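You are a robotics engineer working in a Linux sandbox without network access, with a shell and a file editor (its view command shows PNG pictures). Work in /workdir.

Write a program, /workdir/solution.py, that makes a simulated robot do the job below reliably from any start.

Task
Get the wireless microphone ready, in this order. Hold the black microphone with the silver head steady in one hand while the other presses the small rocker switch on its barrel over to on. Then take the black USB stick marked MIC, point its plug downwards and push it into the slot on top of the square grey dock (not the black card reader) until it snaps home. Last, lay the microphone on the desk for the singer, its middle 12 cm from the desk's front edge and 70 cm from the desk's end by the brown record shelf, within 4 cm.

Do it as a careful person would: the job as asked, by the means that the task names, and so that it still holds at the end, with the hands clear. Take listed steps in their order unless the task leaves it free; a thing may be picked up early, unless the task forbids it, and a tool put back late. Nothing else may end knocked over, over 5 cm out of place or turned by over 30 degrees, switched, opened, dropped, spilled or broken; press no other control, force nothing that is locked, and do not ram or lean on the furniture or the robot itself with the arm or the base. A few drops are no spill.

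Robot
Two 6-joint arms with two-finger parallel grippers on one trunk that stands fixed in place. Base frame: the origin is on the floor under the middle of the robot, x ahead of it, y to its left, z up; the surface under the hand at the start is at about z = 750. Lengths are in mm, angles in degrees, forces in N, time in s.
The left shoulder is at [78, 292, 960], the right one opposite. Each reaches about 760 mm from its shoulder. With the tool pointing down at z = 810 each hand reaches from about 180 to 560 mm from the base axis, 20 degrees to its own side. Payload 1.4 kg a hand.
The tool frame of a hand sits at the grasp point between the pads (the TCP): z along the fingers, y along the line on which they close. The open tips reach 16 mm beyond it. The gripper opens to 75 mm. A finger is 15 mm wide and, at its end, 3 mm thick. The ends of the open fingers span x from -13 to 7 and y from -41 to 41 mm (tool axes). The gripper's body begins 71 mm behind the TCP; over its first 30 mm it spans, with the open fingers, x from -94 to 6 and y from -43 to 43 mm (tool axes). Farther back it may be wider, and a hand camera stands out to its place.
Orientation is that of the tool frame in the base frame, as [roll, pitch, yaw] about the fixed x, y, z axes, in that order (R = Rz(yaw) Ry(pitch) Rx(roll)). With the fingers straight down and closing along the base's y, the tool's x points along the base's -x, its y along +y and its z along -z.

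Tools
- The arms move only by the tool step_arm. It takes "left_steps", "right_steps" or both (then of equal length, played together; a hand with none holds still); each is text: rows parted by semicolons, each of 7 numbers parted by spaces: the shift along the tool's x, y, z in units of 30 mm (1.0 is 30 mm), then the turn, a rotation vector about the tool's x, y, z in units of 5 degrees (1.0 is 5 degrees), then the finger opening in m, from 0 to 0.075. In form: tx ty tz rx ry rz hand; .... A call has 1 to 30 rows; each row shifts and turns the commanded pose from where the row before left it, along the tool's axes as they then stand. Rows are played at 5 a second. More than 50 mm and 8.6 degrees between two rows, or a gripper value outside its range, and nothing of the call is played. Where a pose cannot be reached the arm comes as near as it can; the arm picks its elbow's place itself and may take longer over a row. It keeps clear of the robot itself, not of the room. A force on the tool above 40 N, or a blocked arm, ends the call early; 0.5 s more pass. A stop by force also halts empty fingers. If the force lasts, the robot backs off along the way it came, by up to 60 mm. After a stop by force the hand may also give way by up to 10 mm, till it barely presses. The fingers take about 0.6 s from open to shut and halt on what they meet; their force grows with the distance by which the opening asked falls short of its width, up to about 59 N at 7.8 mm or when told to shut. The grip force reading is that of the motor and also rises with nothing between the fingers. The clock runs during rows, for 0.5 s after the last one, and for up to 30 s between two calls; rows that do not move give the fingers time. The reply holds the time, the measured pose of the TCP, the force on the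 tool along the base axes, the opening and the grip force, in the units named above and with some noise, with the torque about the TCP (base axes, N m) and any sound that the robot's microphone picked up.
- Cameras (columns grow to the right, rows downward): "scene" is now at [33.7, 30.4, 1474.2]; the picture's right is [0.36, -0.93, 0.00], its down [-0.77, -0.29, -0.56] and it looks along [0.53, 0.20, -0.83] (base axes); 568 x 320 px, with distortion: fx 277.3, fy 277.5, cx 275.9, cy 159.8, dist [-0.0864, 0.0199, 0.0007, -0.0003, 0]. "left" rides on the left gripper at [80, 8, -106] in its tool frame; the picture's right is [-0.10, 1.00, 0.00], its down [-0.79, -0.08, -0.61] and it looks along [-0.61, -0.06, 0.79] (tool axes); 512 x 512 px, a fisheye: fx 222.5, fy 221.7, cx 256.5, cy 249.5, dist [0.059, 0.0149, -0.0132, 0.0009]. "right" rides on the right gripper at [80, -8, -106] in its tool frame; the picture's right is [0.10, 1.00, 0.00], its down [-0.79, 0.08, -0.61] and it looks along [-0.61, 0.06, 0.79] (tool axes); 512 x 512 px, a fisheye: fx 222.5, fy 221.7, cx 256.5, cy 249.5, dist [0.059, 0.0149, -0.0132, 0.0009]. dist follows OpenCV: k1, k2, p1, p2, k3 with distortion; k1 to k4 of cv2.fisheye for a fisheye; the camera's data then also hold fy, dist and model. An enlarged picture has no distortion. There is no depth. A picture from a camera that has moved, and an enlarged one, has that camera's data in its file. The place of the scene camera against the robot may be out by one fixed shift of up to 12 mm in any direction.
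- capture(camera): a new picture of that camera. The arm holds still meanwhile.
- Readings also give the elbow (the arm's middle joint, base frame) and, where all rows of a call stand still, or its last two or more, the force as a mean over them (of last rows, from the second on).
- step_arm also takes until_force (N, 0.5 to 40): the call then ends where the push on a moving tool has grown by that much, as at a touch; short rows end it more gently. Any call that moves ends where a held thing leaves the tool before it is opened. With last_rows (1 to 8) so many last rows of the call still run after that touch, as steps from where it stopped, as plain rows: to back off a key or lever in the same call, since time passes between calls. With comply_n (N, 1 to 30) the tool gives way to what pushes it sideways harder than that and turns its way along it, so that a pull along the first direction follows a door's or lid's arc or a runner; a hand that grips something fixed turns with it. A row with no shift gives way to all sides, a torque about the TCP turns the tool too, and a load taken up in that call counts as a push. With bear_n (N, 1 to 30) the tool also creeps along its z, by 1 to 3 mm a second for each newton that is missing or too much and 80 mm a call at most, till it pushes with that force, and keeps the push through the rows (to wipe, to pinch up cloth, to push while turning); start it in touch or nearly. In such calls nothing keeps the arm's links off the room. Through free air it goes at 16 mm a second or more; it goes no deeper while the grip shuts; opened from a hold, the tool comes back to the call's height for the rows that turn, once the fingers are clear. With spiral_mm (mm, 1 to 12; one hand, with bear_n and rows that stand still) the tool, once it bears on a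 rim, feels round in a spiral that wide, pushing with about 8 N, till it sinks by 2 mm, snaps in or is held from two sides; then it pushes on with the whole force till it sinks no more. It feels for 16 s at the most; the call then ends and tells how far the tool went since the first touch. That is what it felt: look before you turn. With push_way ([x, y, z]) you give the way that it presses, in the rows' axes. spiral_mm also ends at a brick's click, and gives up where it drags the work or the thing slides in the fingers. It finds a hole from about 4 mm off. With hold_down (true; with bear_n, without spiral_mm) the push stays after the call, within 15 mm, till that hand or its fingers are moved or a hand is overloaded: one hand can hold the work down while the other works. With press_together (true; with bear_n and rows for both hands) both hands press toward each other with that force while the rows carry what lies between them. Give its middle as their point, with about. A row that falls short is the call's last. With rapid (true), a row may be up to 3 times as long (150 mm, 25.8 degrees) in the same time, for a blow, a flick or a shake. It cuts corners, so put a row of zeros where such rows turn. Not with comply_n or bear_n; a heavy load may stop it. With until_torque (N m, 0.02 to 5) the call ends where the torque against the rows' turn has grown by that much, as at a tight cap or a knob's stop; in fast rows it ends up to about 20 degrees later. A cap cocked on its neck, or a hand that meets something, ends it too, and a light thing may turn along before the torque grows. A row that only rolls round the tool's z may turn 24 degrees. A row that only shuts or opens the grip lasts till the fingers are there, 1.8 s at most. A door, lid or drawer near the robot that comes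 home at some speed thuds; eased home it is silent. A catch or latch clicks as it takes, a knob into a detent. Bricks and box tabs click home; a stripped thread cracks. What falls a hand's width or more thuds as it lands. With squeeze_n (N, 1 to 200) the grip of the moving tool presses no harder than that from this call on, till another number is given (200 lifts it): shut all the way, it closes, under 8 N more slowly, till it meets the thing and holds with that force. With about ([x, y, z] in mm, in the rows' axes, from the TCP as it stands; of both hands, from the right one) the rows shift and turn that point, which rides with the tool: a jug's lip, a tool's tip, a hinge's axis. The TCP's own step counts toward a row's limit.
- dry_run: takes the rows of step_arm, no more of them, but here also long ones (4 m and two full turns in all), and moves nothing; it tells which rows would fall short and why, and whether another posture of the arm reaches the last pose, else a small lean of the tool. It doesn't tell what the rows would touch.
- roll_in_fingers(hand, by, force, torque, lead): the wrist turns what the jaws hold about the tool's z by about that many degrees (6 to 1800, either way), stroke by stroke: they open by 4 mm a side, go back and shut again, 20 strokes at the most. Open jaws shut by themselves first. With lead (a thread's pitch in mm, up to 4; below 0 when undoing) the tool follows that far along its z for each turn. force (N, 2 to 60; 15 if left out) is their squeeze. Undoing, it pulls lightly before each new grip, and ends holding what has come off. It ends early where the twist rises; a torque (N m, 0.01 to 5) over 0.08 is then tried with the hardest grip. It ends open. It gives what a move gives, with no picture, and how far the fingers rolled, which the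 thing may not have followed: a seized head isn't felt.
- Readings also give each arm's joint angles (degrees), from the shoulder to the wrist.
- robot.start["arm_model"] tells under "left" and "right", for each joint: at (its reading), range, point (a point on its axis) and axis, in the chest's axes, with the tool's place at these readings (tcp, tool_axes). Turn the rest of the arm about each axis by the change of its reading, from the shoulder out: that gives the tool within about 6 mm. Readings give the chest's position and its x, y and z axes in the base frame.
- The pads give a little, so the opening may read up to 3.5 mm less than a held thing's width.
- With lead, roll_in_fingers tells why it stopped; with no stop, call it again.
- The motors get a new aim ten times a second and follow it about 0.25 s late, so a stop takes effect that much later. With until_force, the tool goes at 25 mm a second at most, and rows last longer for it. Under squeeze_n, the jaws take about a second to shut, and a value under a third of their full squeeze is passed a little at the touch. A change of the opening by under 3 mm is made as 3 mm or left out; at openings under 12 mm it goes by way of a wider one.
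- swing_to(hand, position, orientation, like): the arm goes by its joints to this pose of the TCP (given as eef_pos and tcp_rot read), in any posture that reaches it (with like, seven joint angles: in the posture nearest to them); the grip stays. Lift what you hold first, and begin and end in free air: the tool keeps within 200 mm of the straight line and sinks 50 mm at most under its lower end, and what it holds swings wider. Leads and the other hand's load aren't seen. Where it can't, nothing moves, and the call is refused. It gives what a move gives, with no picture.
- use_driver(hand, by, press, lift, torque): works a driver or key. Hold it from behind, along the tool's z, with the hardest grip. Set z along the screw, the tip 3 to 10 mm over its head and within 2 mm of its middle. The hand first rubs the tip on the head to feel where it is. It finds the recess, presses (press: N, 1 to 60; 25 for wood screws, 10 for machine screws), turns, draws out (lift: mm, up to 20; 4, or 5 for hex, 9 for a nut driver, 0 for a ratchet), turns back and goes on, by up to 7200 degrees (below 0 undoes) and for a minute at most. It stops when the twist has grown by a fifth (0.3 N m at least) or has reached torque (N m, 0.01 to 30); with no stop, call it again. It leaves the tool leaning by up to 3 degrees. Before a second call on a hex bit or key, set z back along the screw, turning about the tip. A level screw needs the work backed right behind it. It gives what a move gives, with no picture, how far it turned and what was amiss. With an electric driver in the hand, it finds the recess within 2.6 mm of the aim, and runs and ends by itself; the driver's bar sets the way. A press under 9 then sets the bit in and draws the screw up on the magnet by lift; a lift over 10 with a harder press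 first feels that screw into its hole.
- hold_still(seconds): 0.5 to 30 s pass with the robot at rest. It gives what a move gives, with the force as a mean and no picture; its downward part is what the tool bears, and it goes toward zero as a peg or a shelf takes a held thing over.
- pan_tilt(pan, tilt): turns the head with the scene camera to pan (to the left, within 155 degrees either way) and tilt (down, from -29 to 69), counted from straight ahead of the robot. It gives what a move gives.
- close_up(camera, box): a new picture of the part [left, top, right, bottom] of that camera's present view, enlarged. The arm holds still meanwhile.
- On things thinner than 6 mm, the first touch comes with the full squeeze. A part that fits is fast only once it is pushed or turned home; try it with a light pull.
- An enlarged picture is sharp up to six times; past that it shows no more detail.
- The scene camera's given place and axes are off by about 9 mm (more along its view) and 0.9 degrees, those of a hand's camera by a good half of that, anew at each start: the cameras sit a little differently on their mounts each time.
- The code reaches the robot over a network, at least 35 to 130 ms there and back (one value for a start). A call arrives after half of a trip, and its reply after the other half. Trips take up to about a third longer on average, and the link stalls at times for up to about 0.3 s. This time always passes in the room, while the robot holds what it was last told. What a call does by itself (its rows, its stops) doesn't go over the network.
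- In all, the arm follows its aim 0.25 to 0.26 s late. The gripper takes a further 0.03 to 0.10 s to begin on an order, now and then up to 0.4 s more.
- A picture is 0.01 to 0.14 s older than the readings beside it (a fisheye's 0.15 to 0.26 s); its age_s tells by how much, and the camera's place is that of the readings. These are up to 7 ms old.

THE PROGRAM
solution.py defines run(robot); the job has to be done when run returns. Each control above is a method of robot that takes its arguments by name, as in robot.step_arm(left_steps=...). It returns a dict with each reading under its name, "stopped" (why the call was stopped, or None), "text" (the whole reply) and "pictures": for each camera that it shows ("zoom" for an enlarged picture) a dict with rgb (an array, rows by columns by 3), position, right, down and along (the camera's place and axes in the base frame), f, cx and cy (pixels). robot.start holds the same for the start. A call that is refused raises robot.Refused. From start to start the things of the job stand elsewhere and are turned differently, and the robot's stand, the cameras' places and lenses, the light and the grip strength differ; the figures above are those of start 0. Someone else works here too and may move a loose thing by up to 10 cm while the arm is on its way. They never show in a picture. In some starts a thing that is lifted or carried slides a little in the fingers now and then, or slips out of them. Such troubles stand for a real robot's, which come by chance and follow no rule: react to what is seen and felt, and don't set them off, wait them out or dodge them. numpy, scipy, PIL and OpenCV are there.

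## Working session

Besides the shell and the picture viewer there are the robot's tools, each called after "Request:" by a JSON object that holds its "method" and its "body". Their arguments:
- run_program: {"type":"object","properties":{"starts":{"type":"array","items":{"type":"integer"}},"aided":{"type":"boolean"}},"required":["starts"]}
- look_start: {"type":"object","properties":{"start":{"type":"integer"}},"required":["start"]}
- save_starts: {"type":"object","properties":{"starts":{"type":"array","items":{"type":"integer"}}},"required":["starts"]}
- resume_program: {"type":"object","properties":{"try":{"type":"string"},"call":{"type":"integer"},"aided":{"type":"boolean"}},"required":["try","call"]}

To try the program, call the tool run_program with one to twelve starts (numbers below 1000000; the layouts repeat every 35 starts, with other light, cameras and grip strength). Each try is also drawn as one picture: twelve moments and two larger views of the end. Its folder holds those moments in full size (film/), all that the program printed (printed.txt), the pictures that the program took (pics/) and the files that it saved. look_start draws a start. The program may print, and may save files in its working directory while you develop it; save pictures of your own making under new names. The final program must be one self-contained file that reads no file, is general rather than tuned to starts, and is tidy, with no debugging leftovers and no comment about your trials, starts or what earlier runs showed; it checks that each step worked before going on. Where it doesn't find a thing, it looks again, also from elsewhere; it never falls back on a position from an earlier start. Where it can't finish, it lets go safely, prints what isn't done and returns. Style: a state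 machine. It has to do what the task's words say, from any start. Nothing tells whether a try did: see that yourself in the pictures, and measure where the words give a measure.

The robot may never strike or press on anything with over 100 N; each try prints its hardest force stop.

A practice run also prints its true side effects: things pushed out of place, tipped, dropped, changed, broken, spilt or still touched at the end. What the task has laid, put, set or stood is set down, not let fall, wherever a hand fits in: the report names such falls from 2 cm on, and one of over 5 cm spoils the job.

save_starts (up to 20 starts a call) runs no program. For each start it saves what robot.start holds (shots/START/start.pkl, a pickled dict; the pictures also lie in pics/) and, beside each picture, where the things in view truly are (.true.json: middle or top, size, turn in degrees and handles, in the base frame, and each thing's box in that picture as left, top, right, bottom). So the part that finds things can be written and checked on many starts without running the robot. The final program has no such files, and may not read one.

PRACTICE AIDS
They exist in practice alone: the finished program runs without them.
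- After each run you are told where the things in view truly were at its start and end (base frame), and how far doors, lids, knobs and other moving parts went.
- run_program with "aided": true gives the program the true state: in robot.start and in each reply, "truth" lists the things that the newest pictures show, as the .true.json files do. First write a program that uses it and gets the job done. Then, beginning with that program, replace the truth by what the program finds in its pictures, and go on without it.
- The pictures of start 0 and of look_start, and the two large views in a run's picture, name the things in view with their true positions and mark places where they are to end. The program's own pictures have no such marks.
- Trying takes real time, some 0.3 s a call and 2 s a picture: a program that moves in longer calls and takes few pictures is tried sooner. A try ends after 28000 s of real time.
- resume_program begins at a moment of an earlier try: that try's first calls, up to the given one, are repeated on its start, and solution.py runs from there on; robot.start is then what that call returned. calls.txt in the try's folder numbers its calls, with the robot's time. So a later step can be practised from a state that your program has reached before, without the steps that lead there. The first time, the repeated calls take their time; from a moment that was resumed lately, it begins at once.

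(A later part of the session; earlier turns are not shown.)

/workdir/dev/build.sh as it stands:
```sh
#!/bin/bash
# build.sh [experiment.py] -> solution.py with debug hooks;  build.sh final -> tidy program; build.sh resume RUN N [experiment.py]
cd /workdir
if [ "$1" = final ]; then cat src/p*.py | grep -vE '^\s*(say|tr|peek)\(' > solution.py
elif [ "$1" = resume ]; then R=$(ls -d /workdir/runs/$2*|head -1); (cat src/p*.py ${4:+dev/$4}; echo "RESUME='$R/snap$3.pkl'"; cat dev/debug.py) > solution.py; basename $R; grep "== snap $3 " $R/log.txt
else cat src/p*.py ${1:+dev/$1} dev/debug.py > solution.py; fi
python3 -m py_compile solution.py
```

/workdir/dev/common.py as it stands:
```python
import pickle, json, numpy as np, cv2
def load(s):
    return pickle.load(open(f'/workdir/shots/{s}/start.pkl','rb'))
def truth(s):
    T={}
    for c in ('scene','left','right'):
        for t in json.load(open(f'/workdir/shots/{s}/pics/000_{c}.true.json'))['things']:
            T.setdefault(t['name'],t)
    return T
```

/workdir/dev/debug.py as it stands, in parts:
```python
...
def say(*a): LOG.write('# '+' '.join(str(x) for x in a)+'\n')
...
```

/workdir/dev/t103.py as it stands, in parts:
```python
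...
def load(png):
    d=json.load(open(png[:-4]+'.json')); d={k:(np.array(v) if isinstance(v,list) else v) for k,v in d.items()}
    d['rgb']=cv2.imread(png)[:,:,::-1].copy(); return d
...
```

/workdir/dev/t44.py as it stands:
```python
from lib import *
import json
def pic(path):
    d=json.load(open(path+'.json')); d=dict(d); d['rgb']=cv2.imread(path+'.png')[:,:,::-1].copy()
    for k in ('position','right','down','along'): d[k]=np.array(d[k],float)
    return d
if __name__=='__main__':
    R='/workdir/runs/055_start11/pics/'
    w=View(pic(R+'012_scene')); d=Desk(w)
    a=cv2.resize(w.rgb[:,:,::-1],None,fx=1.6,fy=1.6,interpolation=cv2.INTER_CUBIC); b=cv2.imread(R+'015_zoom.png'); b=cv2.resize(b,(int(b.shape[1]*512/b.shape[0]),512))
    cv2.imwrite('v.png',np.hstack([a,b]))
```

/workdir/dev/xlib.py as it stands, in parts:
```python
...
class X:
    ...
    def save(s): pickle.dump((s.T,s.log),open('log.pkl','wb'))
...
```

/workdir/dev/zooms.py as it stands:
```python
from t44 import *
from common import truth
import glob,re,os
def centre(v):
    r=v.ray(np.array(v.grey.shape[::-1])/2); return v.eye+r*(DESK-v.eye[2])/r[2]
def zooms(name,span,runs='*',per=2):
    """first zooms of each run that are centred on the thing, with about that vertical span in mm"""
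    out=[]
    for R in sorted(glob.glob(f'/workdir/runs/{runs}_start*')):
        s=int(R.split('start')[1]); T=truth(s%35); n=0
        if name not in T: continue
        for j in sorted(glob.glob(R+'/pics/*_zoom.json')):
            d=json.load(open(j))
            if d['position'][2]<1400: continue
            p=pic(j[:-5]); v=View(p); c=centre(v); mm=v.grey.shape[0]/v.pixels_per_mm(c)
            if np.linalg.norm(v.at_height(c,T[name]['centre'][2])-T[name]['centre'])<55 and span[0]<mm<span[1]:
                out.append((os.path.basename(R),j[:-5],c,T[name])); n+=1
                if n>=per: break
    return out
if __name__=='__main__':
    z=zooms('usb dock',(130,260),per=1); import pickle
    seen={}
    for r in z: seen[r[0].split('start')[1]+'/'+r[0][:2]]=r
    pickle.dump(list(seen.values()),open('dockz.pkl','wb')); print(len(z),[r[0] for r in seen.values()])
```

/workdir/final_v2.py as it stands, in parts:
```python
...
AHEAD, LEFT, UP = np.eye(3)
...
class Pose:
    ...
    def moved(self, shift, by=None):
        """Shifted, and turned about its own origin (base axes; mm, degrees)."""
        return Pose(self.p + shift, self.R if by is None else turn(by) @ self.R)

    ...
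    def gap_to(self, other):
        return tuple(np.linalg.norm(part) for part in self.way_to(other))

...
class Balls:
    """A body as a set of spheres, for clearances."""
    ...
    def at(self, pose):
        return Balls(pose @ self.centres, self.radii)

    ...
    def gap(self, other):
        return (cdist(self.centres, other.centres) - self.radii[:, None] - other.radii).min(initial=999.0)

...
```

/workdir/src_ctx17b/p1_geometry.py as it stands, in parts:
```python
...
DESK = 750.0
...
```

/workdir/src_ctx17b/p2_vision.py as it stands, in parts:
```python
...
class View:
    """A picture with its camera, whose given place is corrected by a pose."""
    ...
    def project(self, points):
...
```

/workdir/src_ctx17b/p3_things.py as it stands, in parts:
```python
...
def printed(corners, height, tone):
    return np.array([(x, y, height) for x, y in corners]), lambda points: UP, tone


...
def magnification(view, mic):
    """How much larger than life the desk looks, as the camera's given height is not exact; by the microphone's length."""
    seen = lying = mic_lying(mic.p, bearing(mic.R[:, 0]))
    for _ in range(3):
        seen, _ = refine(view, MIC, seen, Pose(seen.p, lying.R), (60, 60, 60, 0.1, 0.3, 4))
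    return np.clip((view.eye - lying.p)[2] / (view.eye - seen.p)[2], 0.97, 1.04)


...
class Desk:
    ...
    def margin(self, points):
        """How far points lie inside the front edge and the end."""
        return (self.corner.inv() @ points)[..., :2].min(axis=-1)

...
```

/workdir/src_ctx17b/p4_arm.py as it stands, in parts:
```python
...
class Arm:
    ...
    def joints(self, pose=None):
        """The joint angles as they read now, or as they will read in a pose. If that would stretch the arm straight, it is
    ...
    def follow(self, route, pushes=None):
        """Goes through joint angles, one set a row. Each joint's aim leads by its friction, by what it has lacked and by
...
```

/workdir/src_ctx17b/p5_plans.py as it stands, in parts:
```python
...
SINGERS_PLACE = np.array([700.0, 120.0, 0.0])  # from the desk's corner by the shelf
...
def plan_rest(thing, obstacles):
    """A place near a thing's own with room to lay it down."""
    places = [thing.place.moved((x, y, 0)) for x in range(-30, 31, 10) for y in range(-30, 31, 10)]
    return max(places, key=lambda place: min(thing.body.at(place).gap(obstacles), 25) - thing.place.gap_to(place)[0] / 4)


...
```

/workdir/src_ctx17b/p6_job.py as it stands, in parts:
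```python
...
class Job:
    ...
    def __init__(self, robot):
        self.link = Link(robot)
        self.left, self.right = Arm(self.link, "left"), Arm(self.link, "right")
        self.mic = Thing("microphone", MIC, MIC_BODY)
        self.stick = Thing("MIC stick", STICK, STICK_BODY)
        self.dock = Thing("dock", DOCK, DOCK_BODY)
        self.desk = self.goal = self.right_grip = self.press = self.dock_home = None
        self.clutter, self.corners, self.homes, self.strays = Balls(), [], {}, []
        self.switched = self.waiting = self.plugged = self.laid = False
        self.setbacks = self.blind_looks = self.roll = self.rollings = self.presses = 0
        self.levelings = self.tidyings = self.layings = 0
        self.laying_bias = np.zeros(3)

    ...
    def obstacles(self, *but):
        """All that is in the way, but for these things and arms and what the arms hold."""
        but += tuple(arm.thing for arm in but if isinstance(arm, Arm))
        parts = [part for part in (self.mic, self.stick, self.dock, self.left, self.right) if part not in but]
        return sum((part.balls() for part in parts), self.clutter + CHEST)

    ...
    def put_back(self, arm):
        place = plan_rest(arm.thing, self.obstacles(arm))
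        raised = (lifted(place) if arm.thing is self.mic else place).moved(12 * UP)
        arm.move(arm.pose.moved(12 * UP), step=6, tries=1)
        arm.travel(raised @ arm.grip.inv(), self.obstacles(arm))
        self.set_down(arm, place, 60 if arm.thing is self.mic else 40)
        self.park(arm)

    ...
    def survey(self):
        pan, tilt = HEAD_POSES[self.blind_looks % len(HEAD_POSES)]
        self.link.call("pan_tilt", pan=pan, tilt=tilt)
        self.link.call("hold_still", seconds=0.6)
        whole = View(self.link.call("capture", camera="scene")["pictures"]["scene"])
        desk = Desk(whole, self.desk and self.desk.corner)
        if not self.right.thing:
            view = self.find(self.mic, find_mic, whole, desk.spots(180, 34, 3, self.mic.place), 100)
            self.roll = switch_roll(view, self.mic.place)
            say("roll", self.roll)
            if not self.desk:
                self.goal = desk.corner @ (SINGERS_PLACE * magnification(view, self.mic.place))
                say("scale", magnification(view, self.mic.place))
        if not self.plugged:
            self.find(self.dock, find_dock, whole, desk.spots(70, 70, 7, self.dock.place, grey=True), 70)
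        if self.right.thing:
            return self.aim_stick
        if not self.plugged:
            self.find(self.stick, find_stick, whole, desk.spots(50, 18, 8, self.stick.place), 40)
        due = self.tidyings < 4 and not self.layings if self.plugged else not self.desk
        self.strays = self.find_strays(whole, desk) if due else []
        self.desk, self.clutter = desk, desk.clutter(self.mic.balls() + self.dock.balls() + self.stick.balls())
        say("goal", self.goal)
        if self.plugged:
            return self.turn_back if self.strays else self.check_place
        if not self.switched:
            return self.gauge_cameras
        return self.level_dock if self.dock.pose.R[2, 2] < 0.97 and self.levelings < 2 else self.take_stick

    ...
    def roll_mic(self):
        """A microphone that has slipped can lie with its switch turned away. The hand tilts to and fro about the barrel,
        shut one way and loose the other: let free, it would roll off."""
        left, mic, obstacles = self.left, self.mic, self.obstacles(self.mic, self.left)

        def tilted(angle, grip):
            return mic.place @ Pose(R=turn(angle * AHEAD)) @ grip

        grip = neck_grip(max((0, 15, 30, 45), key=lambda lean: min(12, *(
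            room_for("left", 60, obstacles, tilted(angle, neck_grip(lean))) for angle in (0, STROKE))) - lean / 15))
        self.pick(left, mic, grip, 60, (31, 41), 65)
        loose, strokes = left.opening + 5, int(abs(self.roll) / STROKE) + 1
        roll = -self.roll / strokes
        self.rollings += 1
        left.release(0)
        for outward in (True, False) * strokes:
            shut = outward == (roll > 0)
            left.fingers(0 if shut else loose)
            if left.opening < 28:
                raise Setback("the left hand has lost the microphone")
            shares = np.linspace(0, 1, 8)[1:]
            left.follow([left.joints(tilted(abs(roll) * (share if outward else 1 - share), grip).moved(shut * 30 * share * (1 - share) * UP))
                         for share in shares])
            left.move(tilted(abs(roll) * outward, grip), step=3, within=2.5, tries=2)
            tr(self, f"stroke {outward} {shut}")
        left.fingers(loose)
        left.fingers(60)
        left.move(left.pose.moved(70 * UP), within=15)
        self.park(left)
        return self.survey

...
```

```bash
cd /workdir/dev && cat > t111.py <<'E'
import pickle,numpy as np
np.set_printoptions(precision=3,suppress=True,linewidth=200)
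rows=sorted(pickle.load(open('goal0.pkl','rb'))+pickle.load(open('goal1.pkl','rb')),key=lambda r:r[0])
A=np.array([.7071,.7071]);B=np.array([.7071,-.7071])
E=[]
for n,p,R,o in rows:
    def err(m):
        g=(p+R@(np.array([700,120,0.])*m))[:2]; e=g-o[0,:2]+(157.5,182.5); return e@A,e@B
    home=o[np.linalg.norm(o[:,:2]-o[0,:2],axis=1)<120]
    goal=o[-1]
    E.append((err(1)[0],err(o[0,3])[0],err(home[:,3].mean())[0],err(np.median(o[:,3]))[0],err(o[:,3].mean())[0],err(goal[3])[0],err(o[0,3])[1]))
    if abs(E[-1][1])>12: print(n,np.round(E[-1]),o[:,3])
E=np.array(E); print('none first home median mean last | across'); print(E.mean(0),E.std(0),np.abs(E).max(0),sep='\n')
E
python3 t111.py
```

```text
095_start172 [13. 21. 16. 16. 15. 11. -2.] [0.989 0.994 1.008 0.995 1.003]
095_start175 [ 12. -16. -16. -16. -16. -16.   3.] [1.04  1.04  1.04  1.038 1.04 ]
096_start186 [17. 14. 14. 15. 15. 18.  4.] [1.004 1.005 1.004 1.004 1.004 0.999 0.999]
099_start191 [  9. -12. -13. -12. -13. -11.   8.] [1.03  1.031 1.031 1.034 1.029]
099_start192 [  7. -13. -12. -12. -12. -12.  10.] [1.027 1.028 1.027 1.027 1.026 1.027]
100_start198 [  9. -18. -14. -12. -13.  -9.   8.] [1.039 1.03  1.032 1.03  1.026]
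105_start238 [-12. -16. -16. -16. -17. -22.   9.] [1.005 1.006 1.004 1.005 1.013]
106_start248 [-1. 17.  9.  9. 10. 12.  0.] [0.974 0.99  0.989 0.988 0.983 0.982]
106_start282 [ -8. -23. -21. -23. -24. -33.   5.] [1.022 1.023 1.002 1.024 1.022 1.035 1.036]
none first home median mean last | across
[ 6.072 -1.579 -2.9   -3.288 -3.248 -4.262  3.178]
[8.425 7.406 6.599 6.777 7.034 9.501 4.321]
[32.317 22.799 20.514 23.472 23.931 32.543 20.342]
```

```bash
cd /workdir/dev && cat >> t111.py <<'E'
print()
for w in (0,.3,.4,.5,.6,.7,1):
    e=(1-w)*E[:,0]+w*E[:,1]; print(w,e.mean().round(1),e.std().round(1),np.abs(e).max().round(1))
for n,p,R,o in rows:
    if n[-3:] in('250','282','213'):
        g=(p+R@(np.array([700,120,0.])*o[0,3]))[:2]; print(n,'goal',g,'err',g-o[0,:2]+(157.5,182.5)); print(o)
E
python3 t111.py | tail -n 42
```

```text
099_start192 [  7. -13. -12. -12. -12. -12.  10.] [1.027 1.028 1.027 1.027 1.026 1.027]
100_start198 [  9. -18. -14. -12. -13.  -9.   8.] [1.039 1.03  1.032 1.03  1.026]
105_start238 [-12. -16. -16. -16. -17. -22.   9.] [1.005 1.006 1.004 1.005 1.013]
106_start248 [-1. 17.  9.  9. 10. 12.  0.] [0.974 0.99  0.989 0.988 0.983 0.982]
106_start282 [ -8. -23. -21. -23. -24. -33.   5.] [1.022 1.023 1.002 1.024 1.022 1.035 1.036]
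none first home median mean last | across
[ 6.072 -1.579 -2.9   -3.288 -3.248 -4.262  3.178]
[8.425 7.406 6.599 6.777 7.034 9.501 4.321]
[32.317 22.799 20.514 23.472 23.931 32.543 20.342]

0 6.1 8.4 32.3
0.3 3.8 6.8 26.0
0.4 3.0 6.4 23.9
0.5 2.2 6.2 21.7
0.6 1.5 6.2 19.6
0.7 0.7 6.3 18.8
1 -1.6 7.4 22.8
102_start213 goal [388.855 -63.643] err [7.332 6.077]
[[539.023 112.78  -69.129   1.012   0.889]
 [541.646 116.396 -69.791   1.03    0.935]
 [541.686 116.401 -69.709   1.03    0.926]
 [541.796 116.355 -69.622   1.028   0.944]
 [399.218 -59.132 -69.541   1.022   0.958]]
106_start250 goal [394.203 -61.348] err [8.116 7.697]
[[ 543.587  113.455  -68.8      1.03     0.874]
 [ 547.269  183.328  -18.733    1.04     0.966]
 [ 535.571  178.222  -25.099    1.04     0.957]
 [ 520.653  185.168  -27.524    1.04     0.94 ]
 [ 508.504  190.396  -24.914    1.04     0.955]
 [ 517.725  190.392  -26.083    1.04     0.908]
 [ 517.356  190.549  -26.548    1.04     0.913]
 [ 518.167  190.098  -26.01     1.04     0.935]
 [ 352.865 -120.772  -38.031    1.04     0.964]
 [ 401.459  -56.324  -38.484    1.04     0.928]]
106_start282 goal [ 345.269 -171.079] err [-12.485 -19.757]
[[ 515.255   31.178  -68.437    1.022    0.86 ]
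 [ 516.91    32.19   -69.332    1.023    0.843]
 [ 517.823   31.464  -69.116    1.002    0.903]
 [ 517.471   31.866  -68.764    1.024    0.888]
 [ 517.453   31.895  -68.838    1.022    0.902]
 [ 357.222 -166.45   -69.608    1.035    0.866]
 [ 343.659 -167.998  -70.066    1.036    0.856]]
```

```bash
cd /workdir/dev && cat > t112.py <<'E'
import pickle,numpy as np
np.set_printoptions(precision=0,suppress=True,linewidth=220)
rows=sorted(pickle.load(open('goal0.pkl','rb'))+pickle.load(open('goal1.pkl','rb')),key=lambda r:r[0])
import os
for n,p,R,o in rows:
    text=open(f'/workdir/runs/{n}/printed.txt').read()
    slips=text.count('left the tool')
    loc=(o[:,:2]-p[:2])@R[:2,:2]
    if slips: print(n[-3:],slips,' '.join(f'({x:.0f},{y:.0f},{a:.0f})' for (x,y),a in zip(loc,o[:,2]) if x<620))
print(len(rows))
E
python3 t112.py; sed -n '/^def lifted/,/^def plan_rest/p' ../src/p5_plans.py; sed -n 1,40p ../src/p5_plans.py; grep -n "MIC_BODY =" -B3 -A3 ../src/p3_things.py
```

```text
165 1 (452,98,-67) (454,98,-67) (454,98,-67) (454,98,-67)
167 1 (459,99,-70) (455,97,-71) (455,97,-71)
179 1 (465,101,-69) (467,95,-69) (473,94,-68) (473,94,-68)
181 1 (473,100,-70) (506,110,-56) (507,103,-52) (505,99,-49) (503,97,-50) (503,98,-50)
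185 1 (461,101,-70)
185 1 (461,101,-70) (464,100,-70) (475,93,-70) (475,93,-70)
192 1 (466,100,-67) (465,102,-70) (465,103,-70) (465,103,-70) (464,103,-70)
247 2 (465,103,-71) (468,98,-76) (467,99,-78) (461,102,-80) (461,102,-80) (461,102,-80) (461,102,-80)
200 2 (475,101,-70) (481,94,-70) (451,107,-65) (470,114,-68) (486,127,-65) (493,145,-63) (495,144,-63) (496,144,-63) (496,144,-63)
201 2 (462,99,-69) (462,99,-69) (535,78,-78) (535,82,-78)
202 2 (470,101,-72) (467,101,-74) (464,101,-76) (464,101,-76)
205 1 (476,106,-68) (457,113,-66) (466,112,-70) (462,111,-67) (462,111,-67) (462,111,-68)
207 2 (460,99,-68) (458,99,-69) (441,105,-68) (437,102,-68) (431,106,-68) (431,106,-68) (431,105,-68)
220 1 (463,99,-70) (465,97,-68) (465,97,-68) (465,97,-68) (426,106,-62)
226 1 (461,100,-69) (558,134,-54) (555,136,-58) (561,115,-58) (561,115,-58) (561,115,-58)
230 2 (450,100,-69) (448,104,-73) (446,105,-73) (447,105,-73) (446,105,-73) (446,112,-72)
249 1 (482,103,-70) (558,148,-71) (560,164,-71) (567,168,-72) (570,175,-72) (587,155,-70) (587,155,-70) (586,155,-70)
250 1 (492,106,-69) (440,59,-19) (452,54,-25) (457,39,-28) (462,26,-25) (456,33,-26) (456,33,-27) (456,33,-26)
252 1 (462,99,-70) (485,121,-64) (478,120,-61) (471,107,-60) (468,97,-57) (463,100,-58) (464,100,-58) (463,100,-58)
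253 1 (453,101,-69) (571,108,-68) (549,119,-68) (549,119,-68) (549,119,-68)
257 1 (470,103,-69) (480,112,-65) (481,105,-64) (461,107,-64) (465,100,-69) (461,104,-69) (461,104,-69)
92
def lifted(mic):
    """Just off the desk; the head is held higher, as it sags."""
    return mic.moved(40 * UP, -8 * np.cross(UP, mic.R[:, 0]))


def plan_rest(thing, obstacles):


# ---------------------------------------------------------------- choosing poses

SINGERS_PLACE = np.array([700.0, 120.0, 0.0])  # from the desk's corner by the shelf
SHADE = 280  # how far ahead the robot's own shadow lies on the desk
PARKED = {side: leaning(-UP, -AHEAD, 0, np.zeros(3), np.array(place))
          for side, place in (("left", (250, 470, 1030)), ("right", (230, -500, 1030)))}


def optimise(merit, low, high, draws=250):
    """The values between low and high with the best merit, by random draws that close in; and that merit."""
    dice = np.random.default_rng(0)
    low, high = np.array(low, float), np.array(high, float)
    best, top = None, -np.inf
    for width, count in ((None, draws), (0.25, 150), (0.1, 150), (0.04, 150)):
        for _ in range(count):
            values = np.clip(dice.normal(best, width * (high - low)), low, high) if width else dice.uniform(low, high)
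            value = merit(*values)
            if value > top:
                best, top = values, value
    return best, top


def backdrop(lens, points, desk, obstacles):
    """How far the lines of sight past these points keep from all that is not bare, lit desk."""
    sight = unit(points - lens)
    behind = points + sight * ((DESK - points[:, 2]) / np.minimum(sight[:, 2], -0.3))[:, None]
    lines = np.linspace(points, behind, 5)[1:].reshape(-1, 3)
    return min(Balls(lines, np.zeros(len(lines))).gap(obstacles), desk.margin(behind).min(), behind[:, 0].min() - SHADE,
               300 * (-sight[:, 2].max() - 0.45))


def plan_gauging(side, swing, desk, obstacles):
    """Where a hand's camera has the bare desk behind the open fingers."""
    fingers = np.array([(0, y, z) for y in (-40, 40) for z in (16, -10)])

    def tool(x, y):
        place = np.array([x, y, DESK + 70])
        return leaning(-UP, heading(bearing(SHOULDERS[side] - place) + swing), 0, TIP, place)
23-MIC = Shape([(lathe((-97.5, 12.5), (-96.8, 14), (-95, 14.6), (5, 16.6)), BLACK), (lathe((4, 16.6), (44, 20.7)), BLACK),
24-             (lathe((44, 22.4), (48.5, 25.6), (81, 25.6), (98, 16), (101.5, 8)), None)],
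25-            [(lathe((44, 21)), lambda points: unit(points * [0, 1, 1]), BY_BLACK)] * 2)
26:MIC_BODY = Balls.along(((-84, 0, 0, 16), (40, 0, 0, 21), 10), ((62, 0, 0, 26), (74, 0, 0, 26), 2))
27-SWITCH = np.array([-21.5, 0.0, 19.0])
28-PRESS_POINT = np.array([-19.0, -1.0, 23.5])
29-MIC_WEIGHT, MIC_BALANCE = 2.1, 15 * AHEAD
```

```bash
cd /workdir/dev; ls ../runs/106_start250/film | tail -n 4; sed -n 36,46p ../runs/106_start250/calls.txt; cat > t113.py <<'E'
from zooms import *
import pickle
from PIL import Image
from scipy.optimize import least_squares
np.set_printoptions(precision=3,suppress=True,linewidth=200)
rows=sorted(pickle.load(open('goal0.pkl','rb'))+pickle.load(open('goal1.pkl','rb')),key=lambda r:r[0])
out=[]
for n,p,R,o in rows:
    D=f'/workdir/runs/{n}'
    a=np.asarray(Image.open(D+'/film.png').convert('RGB')).astype(int)[620:980,:640]
    g=((a[...,1]>200)&(a[...,0]<60)&(a[...,2]<110)).astype(np.float32)
    k=np.zeros((15,15),np.float32);k[7,:]=1;k[:,7]=1
    r=cv2.GaussianBlur(cv2.filter2D(g,-1,k),(0,0),0.8); y,x=np.unravel_index(r.argmax(),r.shape)
    win=r[y-2:y+3,x-2:x+3]; win=np.maximum(win-0.7*win.max(),0); yy,xx=np.mgrid[-2:3,-2:3]
    uv=(np.array([x+(win*xx).sum()/win.sum(),y+(win*yy).sum()/win.sum()])+0.5)*568/640-0.5
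    sc=sorted(glob.glob(D+'/pics/*_scene.json')); w=View(pic(sc[-1][:-5])); w0=View(pic(sc[1][:-5]))
    if np.abs(w.axes-w0.axes).max()>0.01: continue
    s=least_squares(lambda q:w.project(np.array([*q,DESK]))-uv,[400,-80]).x
    loc=(np.array([*s,DESK])-p)@R
    out.append((int(n[-3:]),*loc[:2],o[0,3],o[:,3].mean(),np.median(o[:,3]),o[-1,3],r.max(),*((np.array([*o[-1,:2],DESK])-p)@R)[:2]))
out=np.array(out); np.save('goalx.npy',out)
print(len(out),out[:,7].min(),out[:,7].max())
print('true goal in the estimated corner frame',out[:,1:3].mean(0),out[:,1:3].std(0))
for name,i in (('first',3),('mean',4),('median',5),('last',6)):
    m=out[:,i]-1; c=np.polyfit(700*m,out[:,1]-700,1); e=700*m+700-out[:,1]; f=np.polyval(c,700*m)+700-out[:,1]
    print(name,'now: mean %.1f sd %.1f max %.1f'%(e.mean(),e.std(),np.abs(e).max()),'fit',c,'sd %.1f max %.1f'%(f.std(),np.abs(f).max()))
print([(int(r[0]),round(700*r[3]-r[1])) for r in out if abs(700*r[3]-r[1])>14])
E
OMP_NUM_THREADS=1 python3 t113.py
```

```text
08_572s.png
09_669s.png
10_767s.png
11_816s.png
36 61.1 s step_arm
37 64.7 s step_arm
38 65.5 s swing_to
39 67.0 s step_arm
40 68.8 s step_arm
41 75.2 s step_arm
42 76.2 s pan_tilt
43 77.4 s hold_still
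44 77.5 s capture
45 77.6 s close_up
46 79.0 s close_up
92 15.767745971679688 21.00994110107422
true goal in the estimated corner frame [706.576 120.555] [17.587  9.188]
first now: mean 1.1 sd 15.3 max 34.5 fit [ 0.897 -0.287] sd 15.2 max 35.0
mean now: mean 2.7 sd 15.5 max 35.3 fit [ 0.915 -1.953] sd 15.5 max 36.7
median now: mean 2.8 sd 15.2 max 34.4 fit [ 0.962 -2.429] sd 15.2 max 36.6
last now: mean 3.8 sd 17.4 max 40.8 fit [0.527 1.13 ] sd 16.7 max 37.8
[(165, 16), (167, 16), (170, 15), (172, -35), (174, -15), (175, 25), (212, 19), (178, -19), (181, -22), (182, 17), (183, 15), (184, -33), (185, 18), (186, -31), (187, 19), (212, 20), (185, 18), (190, -19), (195, 19), (198, 23), (199, -19), (204, 32), (205, -15), (207, 17), (210, -19), (213, -25), (217, 16), (225, 16), (226, 17), (229, 18), (231, 29), (238, 31), (242, -30), (250, -33), (254, 21), (255, 16), (282, 28)]
```

```bash
cd /workdir/dev && cat > t114.py <<'E'
import pickle,numpy as np
np.set_printoptions(precision=1,suppress=True,linewidth=200)
T={234:((522,101),(367,-90)),235:((522,101),(367,-85)),236:((487,137),(334,-55)),237:((487,137),(333,-44)),238:((557,137),(397,-60)),239:((557,137),(412,-40)),240:((557,66),(400,-109)),241:((522,172),(368,-12)),242:((522,101),(379,-85)),243:((522,101),(368,-85)),244:((522,101),(369,-89)),245:((557,137),(402,-48)),
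246:((593,101),(445,-73)),282:((522,30),(347,-170)),248:((522,101),(377,-73)),249:((557,137),(399,-45)),250:((522,101),(387,-62)),251:((487,137),(343,-47)),252:((487,66),(329,-116)),253:((557,66),(400,-120)),254:((487,66),(327,-117)),255:((522,101),(368,-79)),256:((487,137),(335,-50)),257:((487,137),(324,-57))}
rows=sorted(pickle.load(open('goal0.pkl','rb'))+pickle.load(open('goal1.pkl','rb')),key=lambda r:r[0])
A=np.array([.7071,.7071]);E=[]
for n,p,R,o in rows:
    if n[:3] not in('105','106'): continue
    a,b=map(np.array,T[int(n[-3:])]); miss=a-(157.5,182.5)-b
    before=o[((o[:,:2]-p[:2])@R[:2,0])<620,3]
    err=lambda m:((p+R@(np.array([700,120,0.])*m))[:2]-o[-1,:2]-miss)@A
    E.append([err(1),err(o[0,3]),err(before.mean()),err(np.median(before)),err(o[:,3].mean()),err(1+.8*(before.mean()-1))])
    if abs(E[-1][1])>9: print(n,np.array(E[-1]))
E=np.array(E); print('none first mean median all 0.8mean',E.mean(0),E.std(0),np.abs(E).max(0),sep='\n')
E
python3 t114.py
```

```text
105_start238 [-13.3 -16.8 -16.9 -16.9 -18.1 -16.2]
106_start248 [-4.5 13.7  5.8  3.3  6.4  3.7]
106_start250 [42.2 21.  15.  14.2 14.8 20.4]
106_start282 [-10.5 -25.8 -23.5 -26.2 -26.9 -20.9]
none first mean median all 0.8mean
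[ 8.6 -0.  -1.7 -2.1 -2.1  0.4]
[14.6  9.   8.   8.2  8.7  8.7]
[42.2 25.8 23.5 26.2 26.9 20.9]
```

```bash
cd /workdir && python3 - <<'E'
import re
def sub(path,old,new):
    s=open(path).read(); assert s.count(old)==1,(path,old,s.count(old)); open(path,'w').write(s.replace(old,new))
J='src/p6_job.py'; P='src/p5_plans.py'
sub(J,'''        self.clutter, self.corners, self.homes, self.strays = Balls(), [], {}, []
''','''        self.clutter, self.scales, self.corners, self.homes, self.strays = Balls(), [], [], {}, []
''')
sub(J,'''            if not self.desk:
                self.goal = desk.corner @ (SINGERS_PLACE * magnification(view, self.mic.place))
                say("scale", magnification(view, self.mic.place))
''','''            if not self.layings:
                self.scales.append(magnification(view, self.mic.place))
                self.goal = desk.corner @ (SINGERS_PLACE * np.mean(self.scales))
                say("scale", self.scales[-1], "margin", desk.margin(self.mic.place.p))
''')
sub(J,'plan_rest(arm.thing, self.obstacles(arm))','plan_rest(arm.thing, self.desk, self.obstacles(arm))')
sub(P,'''def plan_rest(thing, obstacles):
    """A place near a thing's own with room to lay it down."""
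    places = [thing.place.moved((x, y, 0)) for x in range(-30, 31, 10) for y in range(-30, 31, 10)]
    return max(places, key=lambda place: min(thing.body.at(place).gap(obstacles), 25) - thing.place.gap_to(place)[0] / 4)
''','''def plan_rest(thing, desk, obstacles):
    """A place near a thing's own with room to lay it down, away from the desk's edge."""

    def merit(place):
        return min(thing.body.at(place).gap(obstacles), desk.margin(place.p) - EDGE_ROOM + 25, 25) - thing.place.gap_to(place)[0] / 4

    return max((thing.place.moved((x, y, 0)) for x in range(-30, 31, 10) for y in range(-30, 31, 10)), key=merit)
''')
sub(P,'''SHADE = 280 ''','''EDGE_ROOM = 75  # how far the middle of a thing is kept from the desk's edge
SHADE = 280 ''')
sub(J,'''        shut one way and loose the other: let free, it would roll off."""''','''        shut one way and loose the other: let free, it would roll off. Near the desk's edge, each shut stroke also takes it inward."""''')
sub(J,'''        roll = -self.roll / strokes
''','''        roll = -self.roll / strokes
        inward = np.clip((EDGE_ROOM - self.desk.margin(mic.place.p)) / strokes, 0, 12) * self.desk.corner.R[:, 1]
''')
sub(J,'''            shares = np.linspace(0, 1, 8)[1:]
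            left.follow([left.joints(tilted(abs(roll) * (share if outward else 1 - share), grip).moved(shut * 30 * share * (1 - share) * UP))
                         for share in shares])
''','''            mic.place = mic.place.moved(shut * inward)
            left.follow([left.joints(tilted(abs(roll) * (share if outward else 1 - share), grip)
                                     .moved(shut * (1 - share) * (30 * share * UP - inward))) for share in np.linspace(0, 1, 8)[1:]])
''')
E
grep -n "def roll_mic" -A34 src/p6_job.py; grep -n "class Thing" -A32 src/p3_things.py; grep -n "def release" -A14 src/p4_arm.py; dev/build.sh
```

```text
239:    def roll_mic(self):
240-        """A microphone that has slipped can lie with its switch turned away. The hand tilts to and fro about the barrel,
241-        shut one way and loose the other: let free, it would roll off. Near the desk's edge, each shut stroke also takes it inward."""
242-        left, mic, obstacles = self.left, self.mic, self.obstacles(self.mic, self.left)
243-
244-        def tilted(angle, grip):
245-            return mic.place @ Pose(R=turn(angle * AHEAD)) @ grip
246-
247-        grip = neck_grip(max((0, 15, 30, 45), key=lambda lean: min(12, *(
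248-            room_for("left", 60, obstacles, tilted(angle, neck_grip(lean))) for angle in (0, STROKE))) - lean / 15))
249-        self.pick(left, mic, grip, 60, (31, 41), 65)
250-        loose, strokes = left.opening + 5, int(abs(self.roll) / STROKE) + 1
251-        roll = -self.roll / strokes
252-        inward = np.clip((EDGE_ROOM - self.desk.margin(mic.place.p)) / strokes, 0, 12) * self.desk.corner.R[:, 1]
253-        self.rollings += 1
254-        left.release(0)
255-        for outward in (True, False) * strokes:
256-            shut = outward == (roll > 0)
257-            left.fingers(0 if shut else loose)
258-            if left.opening < 28:
259-                raise Setback("the left hand has lost the microphone")
260-            mic.place = mic.place.moved(shut * inward)
261-            left.follow([left.joints(tilted(abs(roll) * (share if outward else 1 - share), grip)
262-                                     .moved(shut * (1 - share) * (30 * share * UP - inward))) for share in np.linspace(0, 1, 8)[1:]])
263-            left.move(tilted(abs(roll) * outward, grip), step=3, within=2.5, tries=2)
264-            tr(self, f"stroke {outward} {shut}")
265-        left.fingers(loose)
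266-        left.fingers(60)
267-        left.move(left.pose.moved(70 * UP), within=15)
268-        self.park(left)
269-        return self.survey
270-
271-    def offer_mic(self):
272-        left, right = self.left, self.right
273-        left.hold = left.grip @ Pose(R=turn(np.clip(self.roll, -MOST_ROLL, MOST_ROLL) * AHEAD))
147:    def release(self, opening):
148-        if self.thing and self.thing.holder is self:
149-            self.thing.holder = None
150-        self.thing = None
151-        self.fingers(opening)
152-
153-    def forget_bearings(self):
154-        self.shift, self.turn = np.zeros(3), np.zeros(3)
155-
156-    def rows(self, aims):
157-        """The rows that lead through these aims."""
158-        rows = []
159-        for goal in aims:
160-            for aim in self.aim.line_to(goal, 48, 8.3):
161-                shift, by = self.aim.way_to(aim)
```

Request:
{"method": "resume_program", "body": {"try": "106_start250", "call": 41}}

```text
start 250: the program crashed; ended at 75 s after 0 calls; force stops 0; side effects: none; picture: runs/107_start250/film.png
truly, at the start (base frame, mm): wireless microphone middle [522.0, 101.0, 772.0], turned -135.0 degrees; usb dock middle [586.0, -74.0, 766.0], turned 178.0 degrees; microphone receiver middle [410.0, -14.0, 754.0], turned -135.0 degrees; pitch wheel middle [382.0, -403.0, 790.0], turned to -0.0 degrees (shut -40.0, open 40.0); modulation wheel middle [361.0, -425.0, 790.0], turned to -0.0 degrees (shut 0.0, open 80.0); volume slider middle [338.0, -447.0, 813.0], slid to 22.0 (shut 0.0, open 44.0); usb stick middle [545.0, -240.0, 754.0], turned -65.0 degrees; octave down button middle [425.0, -445.0, 807.0], slid to -0.0 (shut 0.0, open 2.0); first octave c key middle [322.0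, -477.0, 799.0], turned to -0.0 degrees (shut 0.0, open 3.0); octave up button middle [405.0, -466.0, 807.0], slid to -0.0 (shut 0.0, open 2.0)
truly, at the end (base frame, mm): wireless microphone middle [526.0, 166.0, 771.0], turned -111.0 degrees; usb dock middle [586.0, -74.0, 766.0], turned 178.0 degrees; first octave f key middle [272.0, -528.0, 799.0], turned to -0.0 degrees (shut 0.0, open 3.0); first octave g key middle [255.0, -547.0, 799.0], turned to -0.0 degrees (shut 0.0, open 3.0); first octave e key middle [286.0, -515.0, 799.0], turned to -0.0 degrees (shut 0.0, open 3.0); first octave a key middle [237.0, -566.0, 799.0], turned to -0.0 degrees (shut 0.0, open 3.0); first octave f sharp key middle [289.0, -559.0, 804.0], turned to -0.0 degrees (shut 0.0, open 3.0); first octave g sharp key middle [270.0, -579.0, 804.0], turned to -0.0 degrees (shut 0.0, open 3.0); first octave d key middle [305.0, -497.0, 799.0], turned to -0.0 degrees (shut 0.0, open 3.0); first octave d sharp key middle [318.0, -529.0, 804.0], turned to -0.0 degrees (shut 0.0, open 3.0); first octave b key middle [219.0, -584.0, 799.0], turned to -0.0 degrees (shut 0.0, open 3.0); first octave a sharp key middle [251.0, -599.0, 804.0], turned to -0.0 degrees (shut 0.0, open 3.0); volume slider middle [338.0, -447.0, 813.0], slid to 22.0 (shut 0.0, open 44.0); first octave c key middle [322.0, -477.0, 799.0], turned to -0.0 degrees (shut 0.0, open 3.0); first octave c sharp key middle [338.0, -508.0, 804.0], turned to -0.0 degrees (shut 0.0, open 3.0); second octave c key middle [206.0, -598.0, 799.0], turned to -0.0 degrees (shut 0.0, open 3.0)
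truly, parts that move: pitch wheel turns from -40 (shut) to 40 (open) degrees: -0 at the start, -0 to -0 on the way, -0 at the end; modulation wheel turns from 0 (shut) to 80 (open) degrees: -0 at the start, -0 to -0 on the way, -0 at the end; volume slider slides from 0 (shut) to 44 (open) mm: 22 at the start, 22 to 22 on the way, 22 at the end; octave down button slides from 0 (shut) to 2 (open) mm: -0 at the start, -0 to -0 on the way, -0 at the end; first octave c key turns from 0 (shut) to 3 (open) degrees: -0 at the start, -0 to -0 on the way, -0 at the end; octave up button slides from 0 (shut) to 2 (open) mm: -0 at the start, -0 to -0 on the way, -0 at the end; first octave f key turns from 0 (shut) to 3 (open) degrees: -0 at the start, -0 to -0 on the way, -0 at the end; first octave g key turns from 0 (shut) to 3 (open) degrees: -0 at the start, -0 to -0 on the way, -0 at the end
Traceback (most recent call last):
  File "solution.py", line 1973, in run
    try: _run(robot)
         ~~~~^^^^^^^
  File "solution.py", line 1883, in run
    job = Job(robot)
  File "solution.py", line 1304, in __init__
    self.left, self.right = Arm(self.link, "left"), Arm(self.link, "right")
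                            ~~~^^^^^^^^^^^^^^^^^^^
  File "solution.py", line 760, in __init__
    self.view = View(link.readings["pictures"][side], self.reading.inv())
                     ~~~~~~~~~~~~~~~~~~~~~~~~~^^^^^^
KeyError: 'left'
```

```bash
cd /workdir && sed -n 1,66p src/p4_arm.py; tail -n 32 dev/debug.py; cat > dev/e107.py <<'E'


_plain_run = run


def run(robot):
    for side in ("left", "right"):
        robot.start["pictures"][side] = robot.capture(camera=side)["pictures"][side]
    if "arm_model" not in robot.start:
        import pickle
        robot.start["arm_model"] = pickle.load(open("/workdir/shots/5/start.pkl", "rb"))["arm_model"]
    _plain_run(robot)
E
grep -n "robot.start\|arm_model" src/*.py; dev/build.sh e107.py
```

```text
# ---------------------------------------------------------------- moving and looking

class Setback(Exception):
    """A step did not work out."""


class Thing:
    """Something of the job. Its place is where it lies, or where it lay before a hand took it."""

    def __init__(self, name, shape, body=None, place=None):
        self.name, self.shape, self.body, self.place = name, shape, body, place
        self.holder = None

    @property
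    def landmarks(self):
        """The points that a picture of it should take in: those of its fitted parts that no fingers hide."""
        points = np.vstack([points for points, tone in self.shape.solids if tone])
        return np.maximum(points, -45) if self.holder else points

    @property
    def pose(self):
        return self.holder.pose @ self.holder.hold if self.holder else self.place

    def balls(self):
        return self.body.at(self.pose) if self.pose else Balls()

    def outline(self, doubt):
        """The shape to fit. Once its place is nearly known, edges count whatever is behind them."""
        if self.shape is DOCK and doubt < 30:
            return DOCK_CLOSE
        return STICK_CLOSE if self.shape is STICK and doubt < 8 else self.shape


class Link:
    """The robot, with its newest readings."""

    def __init__(self, robot):
        self.robot, self.readings, self.sounds, self.slips = robot, robot.start, "", set()

    def call(self, control, **arguments):
        try:
            reply = getattr(self.robot, control)(**arguments)
        except self.robot.Refused as refusal:
            raise Setback(f"{control} was refused: {refusal}") from refusal
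        if "left_eef_pos" in reply:
            self.readings = reply
        self.sounds += " ".join(line for line in reply["text"].splitlines() if line.startswith("heard"))
        self.slips |= {side for side in SHOULDERS if f"({side} hand): the held thing left" in reply["text"]}
        return reply

    def play(self, moves):
        """Leads each of these arms through its aims, all at the same time."""
        rows = {arm: arm.rows(aims) for arm, aims in moves.items()}
        count = max(map(len, rows.values()))
        rows = {arm.side + "_steps": own + arm.rows([arm.aim] * (count - len(own))) for arm, own in rows.items()}
        for first in range(0, count, 30):
            reply = self.call("step_arm", **{key: ";".join(own[first:first + 30]) for key, own in rows.items()})
            if reply["stopped"] or "as far as the arm can" in reply["text"]:
                for arm in moves:
                    arm.aim, arm.astray = arm.reading, True
                raise Setback(f"a move fell short: {reply['stopped'] or 'out of reach'}")
        for arm in moves:
            if arm.emptied:
                raise Setback(f"the {arm.thing.name} has left the {arm.side} hand")
class _P(pickle.Pickler):
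    def persistent_id(self,o):
        if o is self.robot: return 'robot'
        if isinstance(o,(type,Shape,Balls)):
            for k,v in _G.items():
                if v is o and k[0]!='_' and k not in('Rotation',): return k
class _U(pickle.Unpickler):
    def persistent_load(self,k): return self.robot if k=='robot' else _G[k]
def _wrap(name):
    f=getattr(Job,name)
    def g(self):
        if not (RESUME and SNAPS[0]==0):
            with open(f'snap{SNAPS[0]}.pkl','wb') as fh: p=_P(fh); p.robot=self.link.robot; p.dump((self,name))
        LOG.write(f'== snap {SNAPS[0]} {name} call {getattr(self.link,"count",0)} t {self.link.readings["t"]}\n'); SNAPS[0]+=1
        try: return f(self)
        except Setback as e: LOG.write(f'!! {name}: {e}\n'); raise
    g.__name__=name; setattr(Job,name,g)
RESUME=globals().get('RESUME')
if 'Job' in _G:
    _names=[n for n in Job.__dict__ if n[0]!='_']
    for _n in _names[_names.index('clear_hands'):]:
        if hasattr(Job.__dict__[_n],'__code__') and Job.__dict__[_n].__code__.co_argcount==1: _wrap(_n)
    if RESUME:
        def _init(self,robot):
            with open(RESUME,'rb') as fh: u=_U(fh); u.robot=robot; job,name=u.load()
            self.__dict__.update(job.__dict__); self.link.__dict__.setdefault('slips',set()); self.link.readings=robot.start if 'left_eef_pos' in robot.start else self.link.readings; LINK[0]=self.link
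            self.clear_hands=lambda: (self.__dict__.pop('clear_hands'),getattr(self,globals().get('GOTO') or name))[1]
        Job.__init__=_init
_run=run
def run(robot):
    try: _run(robot)
    finally: pickle.dump(FITS,open('fits.pkl','wb'))
src/p4_arm.py:40:        self.robot, self.readings, self.sounds, self.slips = robot, robot.start, "", set()
```

```bash
cd /workdir && cat > dev/e107.py <<'E'


_plain_run = run


def run(robot):
    for side in ("left", "right"):
        robot.start["pictures"][side] = robot.capture(camera=side)["pictures"][side]
    _plain_run(robot)
E
dev/build.sh e107.py && echo built
```

```text
built
```

Request:
{"method": "resume_program", "body": {"try": "106_start250", "call": 41}}

```text
start 250: the program ran to its end; ended at 653 s after 358 calls; force stops 0; side effects: none; picture: runs/108_start250/film.png
truly, at the start (base frame, mm): wireless microphone middle [522.0, 101.0, 772.0], turned -135.0 degrees; usb dock middle [586.0, -74.0, 766.0], turned 178.0 degrees; microphone receiver middle [410.0, -14.0, 754.0], turned -135.0 degrees; pitch wheel middle [382.0, -403.0, 790.0], turned to -0.0 degrees (shut -40.0, open 40.0); modulation wheel middle [361.0, -425.0, 790.0], turned to -0.0 degrees (shut 0.0, open 80.0); volume slider middle [338.0, -447.0, 813.0], slid to 22.0 (shut 0.0, open 44.0); usb stick middle [545.0, -240.0, 754.0], turned -65.0 degrees; octave down button middle [425.0, -445.0, 807.0], slid to -0.0 (shut 0.0, open 2.0); first octave c key middle [322.0, -477.0, 799.0], turned to -0.0 degrees (shut 0.0, open 3.0); octave up button middle [405.0, -466.0, 807.0], slid to -0.0 (shut 0.0, open 2.0)
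truly, at the end (base frame, mm): wireless microphone middle [379.0, -64.0, 772.0], turned -99.0 degrees; microphone switch middle [360.0, -51.0, 787.0], turned to 10.0 degrees (shut -10.0, open 10.0); usb dock middle [584.0, -76.0, 766.0], turned 176.0 degrees; first octave f key middle [272.0, -528.0, 799.0], turned to -0.0 degrees (shut 0.0, open 3.0); first octave g key middle [255.0, -547.0, 799.0], turned to -0.0 degrees (shut 0.0, open 3.0); first octave e key middle [286.0, -515.0, 799.0], turned to -0.0 degrees (shut 0.0, open 3.0); first octave a key middle [237.0, -566.0, 799.0], turned to -0.0 degrees (shut 0.0, open 3.0); first octave f sharp key middle [289.0, -559.0, 804.0], turned to -0.0 degrees (shut 0.0, open 3.0); first octave d key middle [305.0, -497.0, 799.0], turned to -0.0 degrees (shut 0.0, open 3.0); first octave g sharp key middle [270.0, -579.0, 804.0], turned to -0.0 degrees (shut 0.0, open 3.0); first octave d sharp key middle [318.0, -529.0, 804.0], turned to -0.0 degrees (shut 0.0, open 3.0); first octave b key middle [219.0, -584.0, 799.0], turned to -0.0 degrees (shut 0.0, open 3.0); first octave a sharp key middle [251.0, -599.0, 804.0], turned to -0.0 degrees (shut 0.0, open 3.0); volume slider middle [338.0, -447.0, 813.0], slid to 22.0 (shut 0.0, open 44.0); first octave c key middle [322.0, -477.0, 799.0], turned to -0.0 degrees (shut 0.0, open 3.0); first octave c sharp key middle [338.0, -508.0, 804.0], turned to -0.0 degrees (shut 0.0, open 3.0)
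truly, parts that move: pitch wheel turns from -40 (shut) to 40 (open) degrees: -0 at the start, -0 to -0 on the way, -0 at the end; modulation wheel turns from 0 (shut) to 80 (open) degrees: -0 at the start, -0 to -0 on the way, -0 at the end; volume slider slides from 0 (shut) to 44 (open) mm: 22 at the start, 22 to 22 on the way, 22 at the end; octave down button slides from 0 (shut) to 2 (open) mm: -0 at the start, -0 to -0 on the way, -0 at the end; first octave c key turns from 0 (shut) to 3 (open) degrees: -0 at the start, -0 to -0 on the way, -0 at the end; octave up button slides from 0 (shut) to 2 (open) mm: -0 at the start, -0 to -0 on the way, -0 at the end; first octave f key turns from 0 (shut) to 3 (open) degrees: -0 at the start, -0 to -0 on the way, -0 at the end; first octave g key turns from 0 (shut) to 3 (open) degrees: -0 at the start, -0 to -0 on the way, -0 at the end
done: switch the microphone on
done: plug the MIC stick into the dock
done: lay the microphone at the singer's place
```

```bash
cd /workdir && grep -E '^# (scale|roll|miss)|^!!|== snap' runs/108_start250/log.txt | cut -c1-110 | grep -vE 'survey|gauge' ; cp -r src src_ctx18a; dev/build.sh final; cp solution.py final_v3.py; grep -cE '\b(say|tr|peek)\(' solution.py; awk 'length>145' solution.py | wc -l; diff final_v2.py final_v3.py | head -70
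```

```text
== snap 0 clear_hands call 0 t 75.2
# roll 135.0
# scale 1.04 margin 58.61171954154847
== snap 3 roll_mic call 19 t 105.0
# roll 135.0
# scale 1.04 margin 66.51328574319965
== snap 6 roll_mic call 71 t 191.3
# roll 5.7193616921864905
# scale 1.04 margin 61.21883204106123
== snap 9 take_mic call 123 t 280.1
== snap 10 offer_mic call 139 t 309.6
== snap 11 press_switch call 148 t 324.8
== snap 12 return_mic call 167 t 343.8
# roll 8.682580926923062
# scale 1.04 margin 79.35898891449253
== snap 14 take_stick call 185 t 377.4
# roll 8.668295570702288
# scale 1.04 margin 79.09848403570052
== snap 16 take_stick call 210 t 421.7
== snap 17 hand_over call 223 t 446.2
== snap 18 aim_stick call 249 t 482.4
== snap 19 enter_slot call 262 t 503.9
== snap 20 straighten call 279 t 520.8
== snap 21 push_home call 285 t 528.4
== snap 22 restore_dock call 292 t 542.8
== snap 23 leave_stick call 292 t 542.8
# roll 8.645772306577252
# scale 1.04 margin 79.0926456706579
== snap 25 check_place call 303 t 555.9
# miss [-171.4 -236.1   -0. ]
== snap 26 take_mic call 303 t 555.9
== snap 27 lay_mic call 316 t 580.5
# roll -1.468893501651781
== snap 29 check_place call 329 t 605.8
# miss [ 9.1 20.5 -0. ]
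== snap 30 take_mic call 329 t 605.8
== snap 31 lay_mic call 344 t 632.0
# roll -16.900299522595542
== snap 33 check_place call 356 t 652.7
# miss [-3.  -7.9 -0. ]
0
0
1039a1040
> EDGE_ROOM = 75  # how far the middle of a thing is kept from the desk's edge
1098,1101c1099,1105
< def plan_rest(thing, obstacles):
<     """A place near a thing's own with room to lay it down."""
<     places = [thing.place.moved((x, y, 0)) for x in range(-30, 31, 10) for y in range(-30, 31, 10)]
<     return max(places, key=lambda place: min(thing.body.at(place).gap(obstacles), 25) - thing.place.gap_to(place)[0] / 4)
---
> def plan_rest(thing, desk, obstacles):
>     """A place near a thing's own with room to lay it down, away from the desk's edge."""
> 
>     def merit(place):
>         return min(thing.body.at(place).gap(obstacles), desk.margin(place.p) - EDGE_ROOM + 25, 25) - thing.place.gap_to(place)[0] / 4
> 
>     return max((thing.place.moved((x, y, 0)) for x in range(-30, 31, 10) for y in range(-30, 31, 10)), key=merit)
1302c1306
<         self.clutter, self.corners, self.homes, self.strays = Balls(), [], {}, []
---
>         self.clutter, self.scales, self.corners, self.homes, self.strays = Balls(), [], [], {}, []
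1391c1395
<         place = plan_rest(arm.thing, self.obstacles(arm))
---
>         place = plan_rest(arm.thing, self.desk, self.obstacles(arm))
1467,1468c1471,1473
<             if not self.desk:
<                 self.goal = desk.corner @ (SINGERS_PLACE * magnification(view, self.mic.place))
---
>             if not self.layings:
>                 self.scales.append(magnification(view, self.mic.place))
>                 self.goal = desk.corner @ (SINGERS_PLACE * np.mean(self.scales))
1510c1515
<         shut one way and loose the other: let free, it would roll off."""
---
>         shut one way and loose the other: let free, it would roll off. Near the desk's edge, each shut stroke also takes it inward."""
1520a1526
>         inward = np.clip((EDGE_ROOM - self.desk.margin(mic.place.p)) / strokes, 0, 12) * self.desk.corner.R[:, 1]
1528,1530c1534,1536
<             shares = np.linspace(0, 1, 8)[1:]
<             left.follow([left.joints(tilted(abs(roll) * (share if outward else 1 - share), grip).moved(shut * 30 * share * (1 - share) * UP))
<                          for share in shares])
---
>             mic.place = mic.place.moved(shut * inward)
>             left.follow([left.joints(tilted(abs(roll) * (share if outward else 1 - share), grip)
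>                                      .moved(shut * (1 - share) * (30 * share * UP - inward))) for share in np.linspace(0, 1, 8)[1:]])
```

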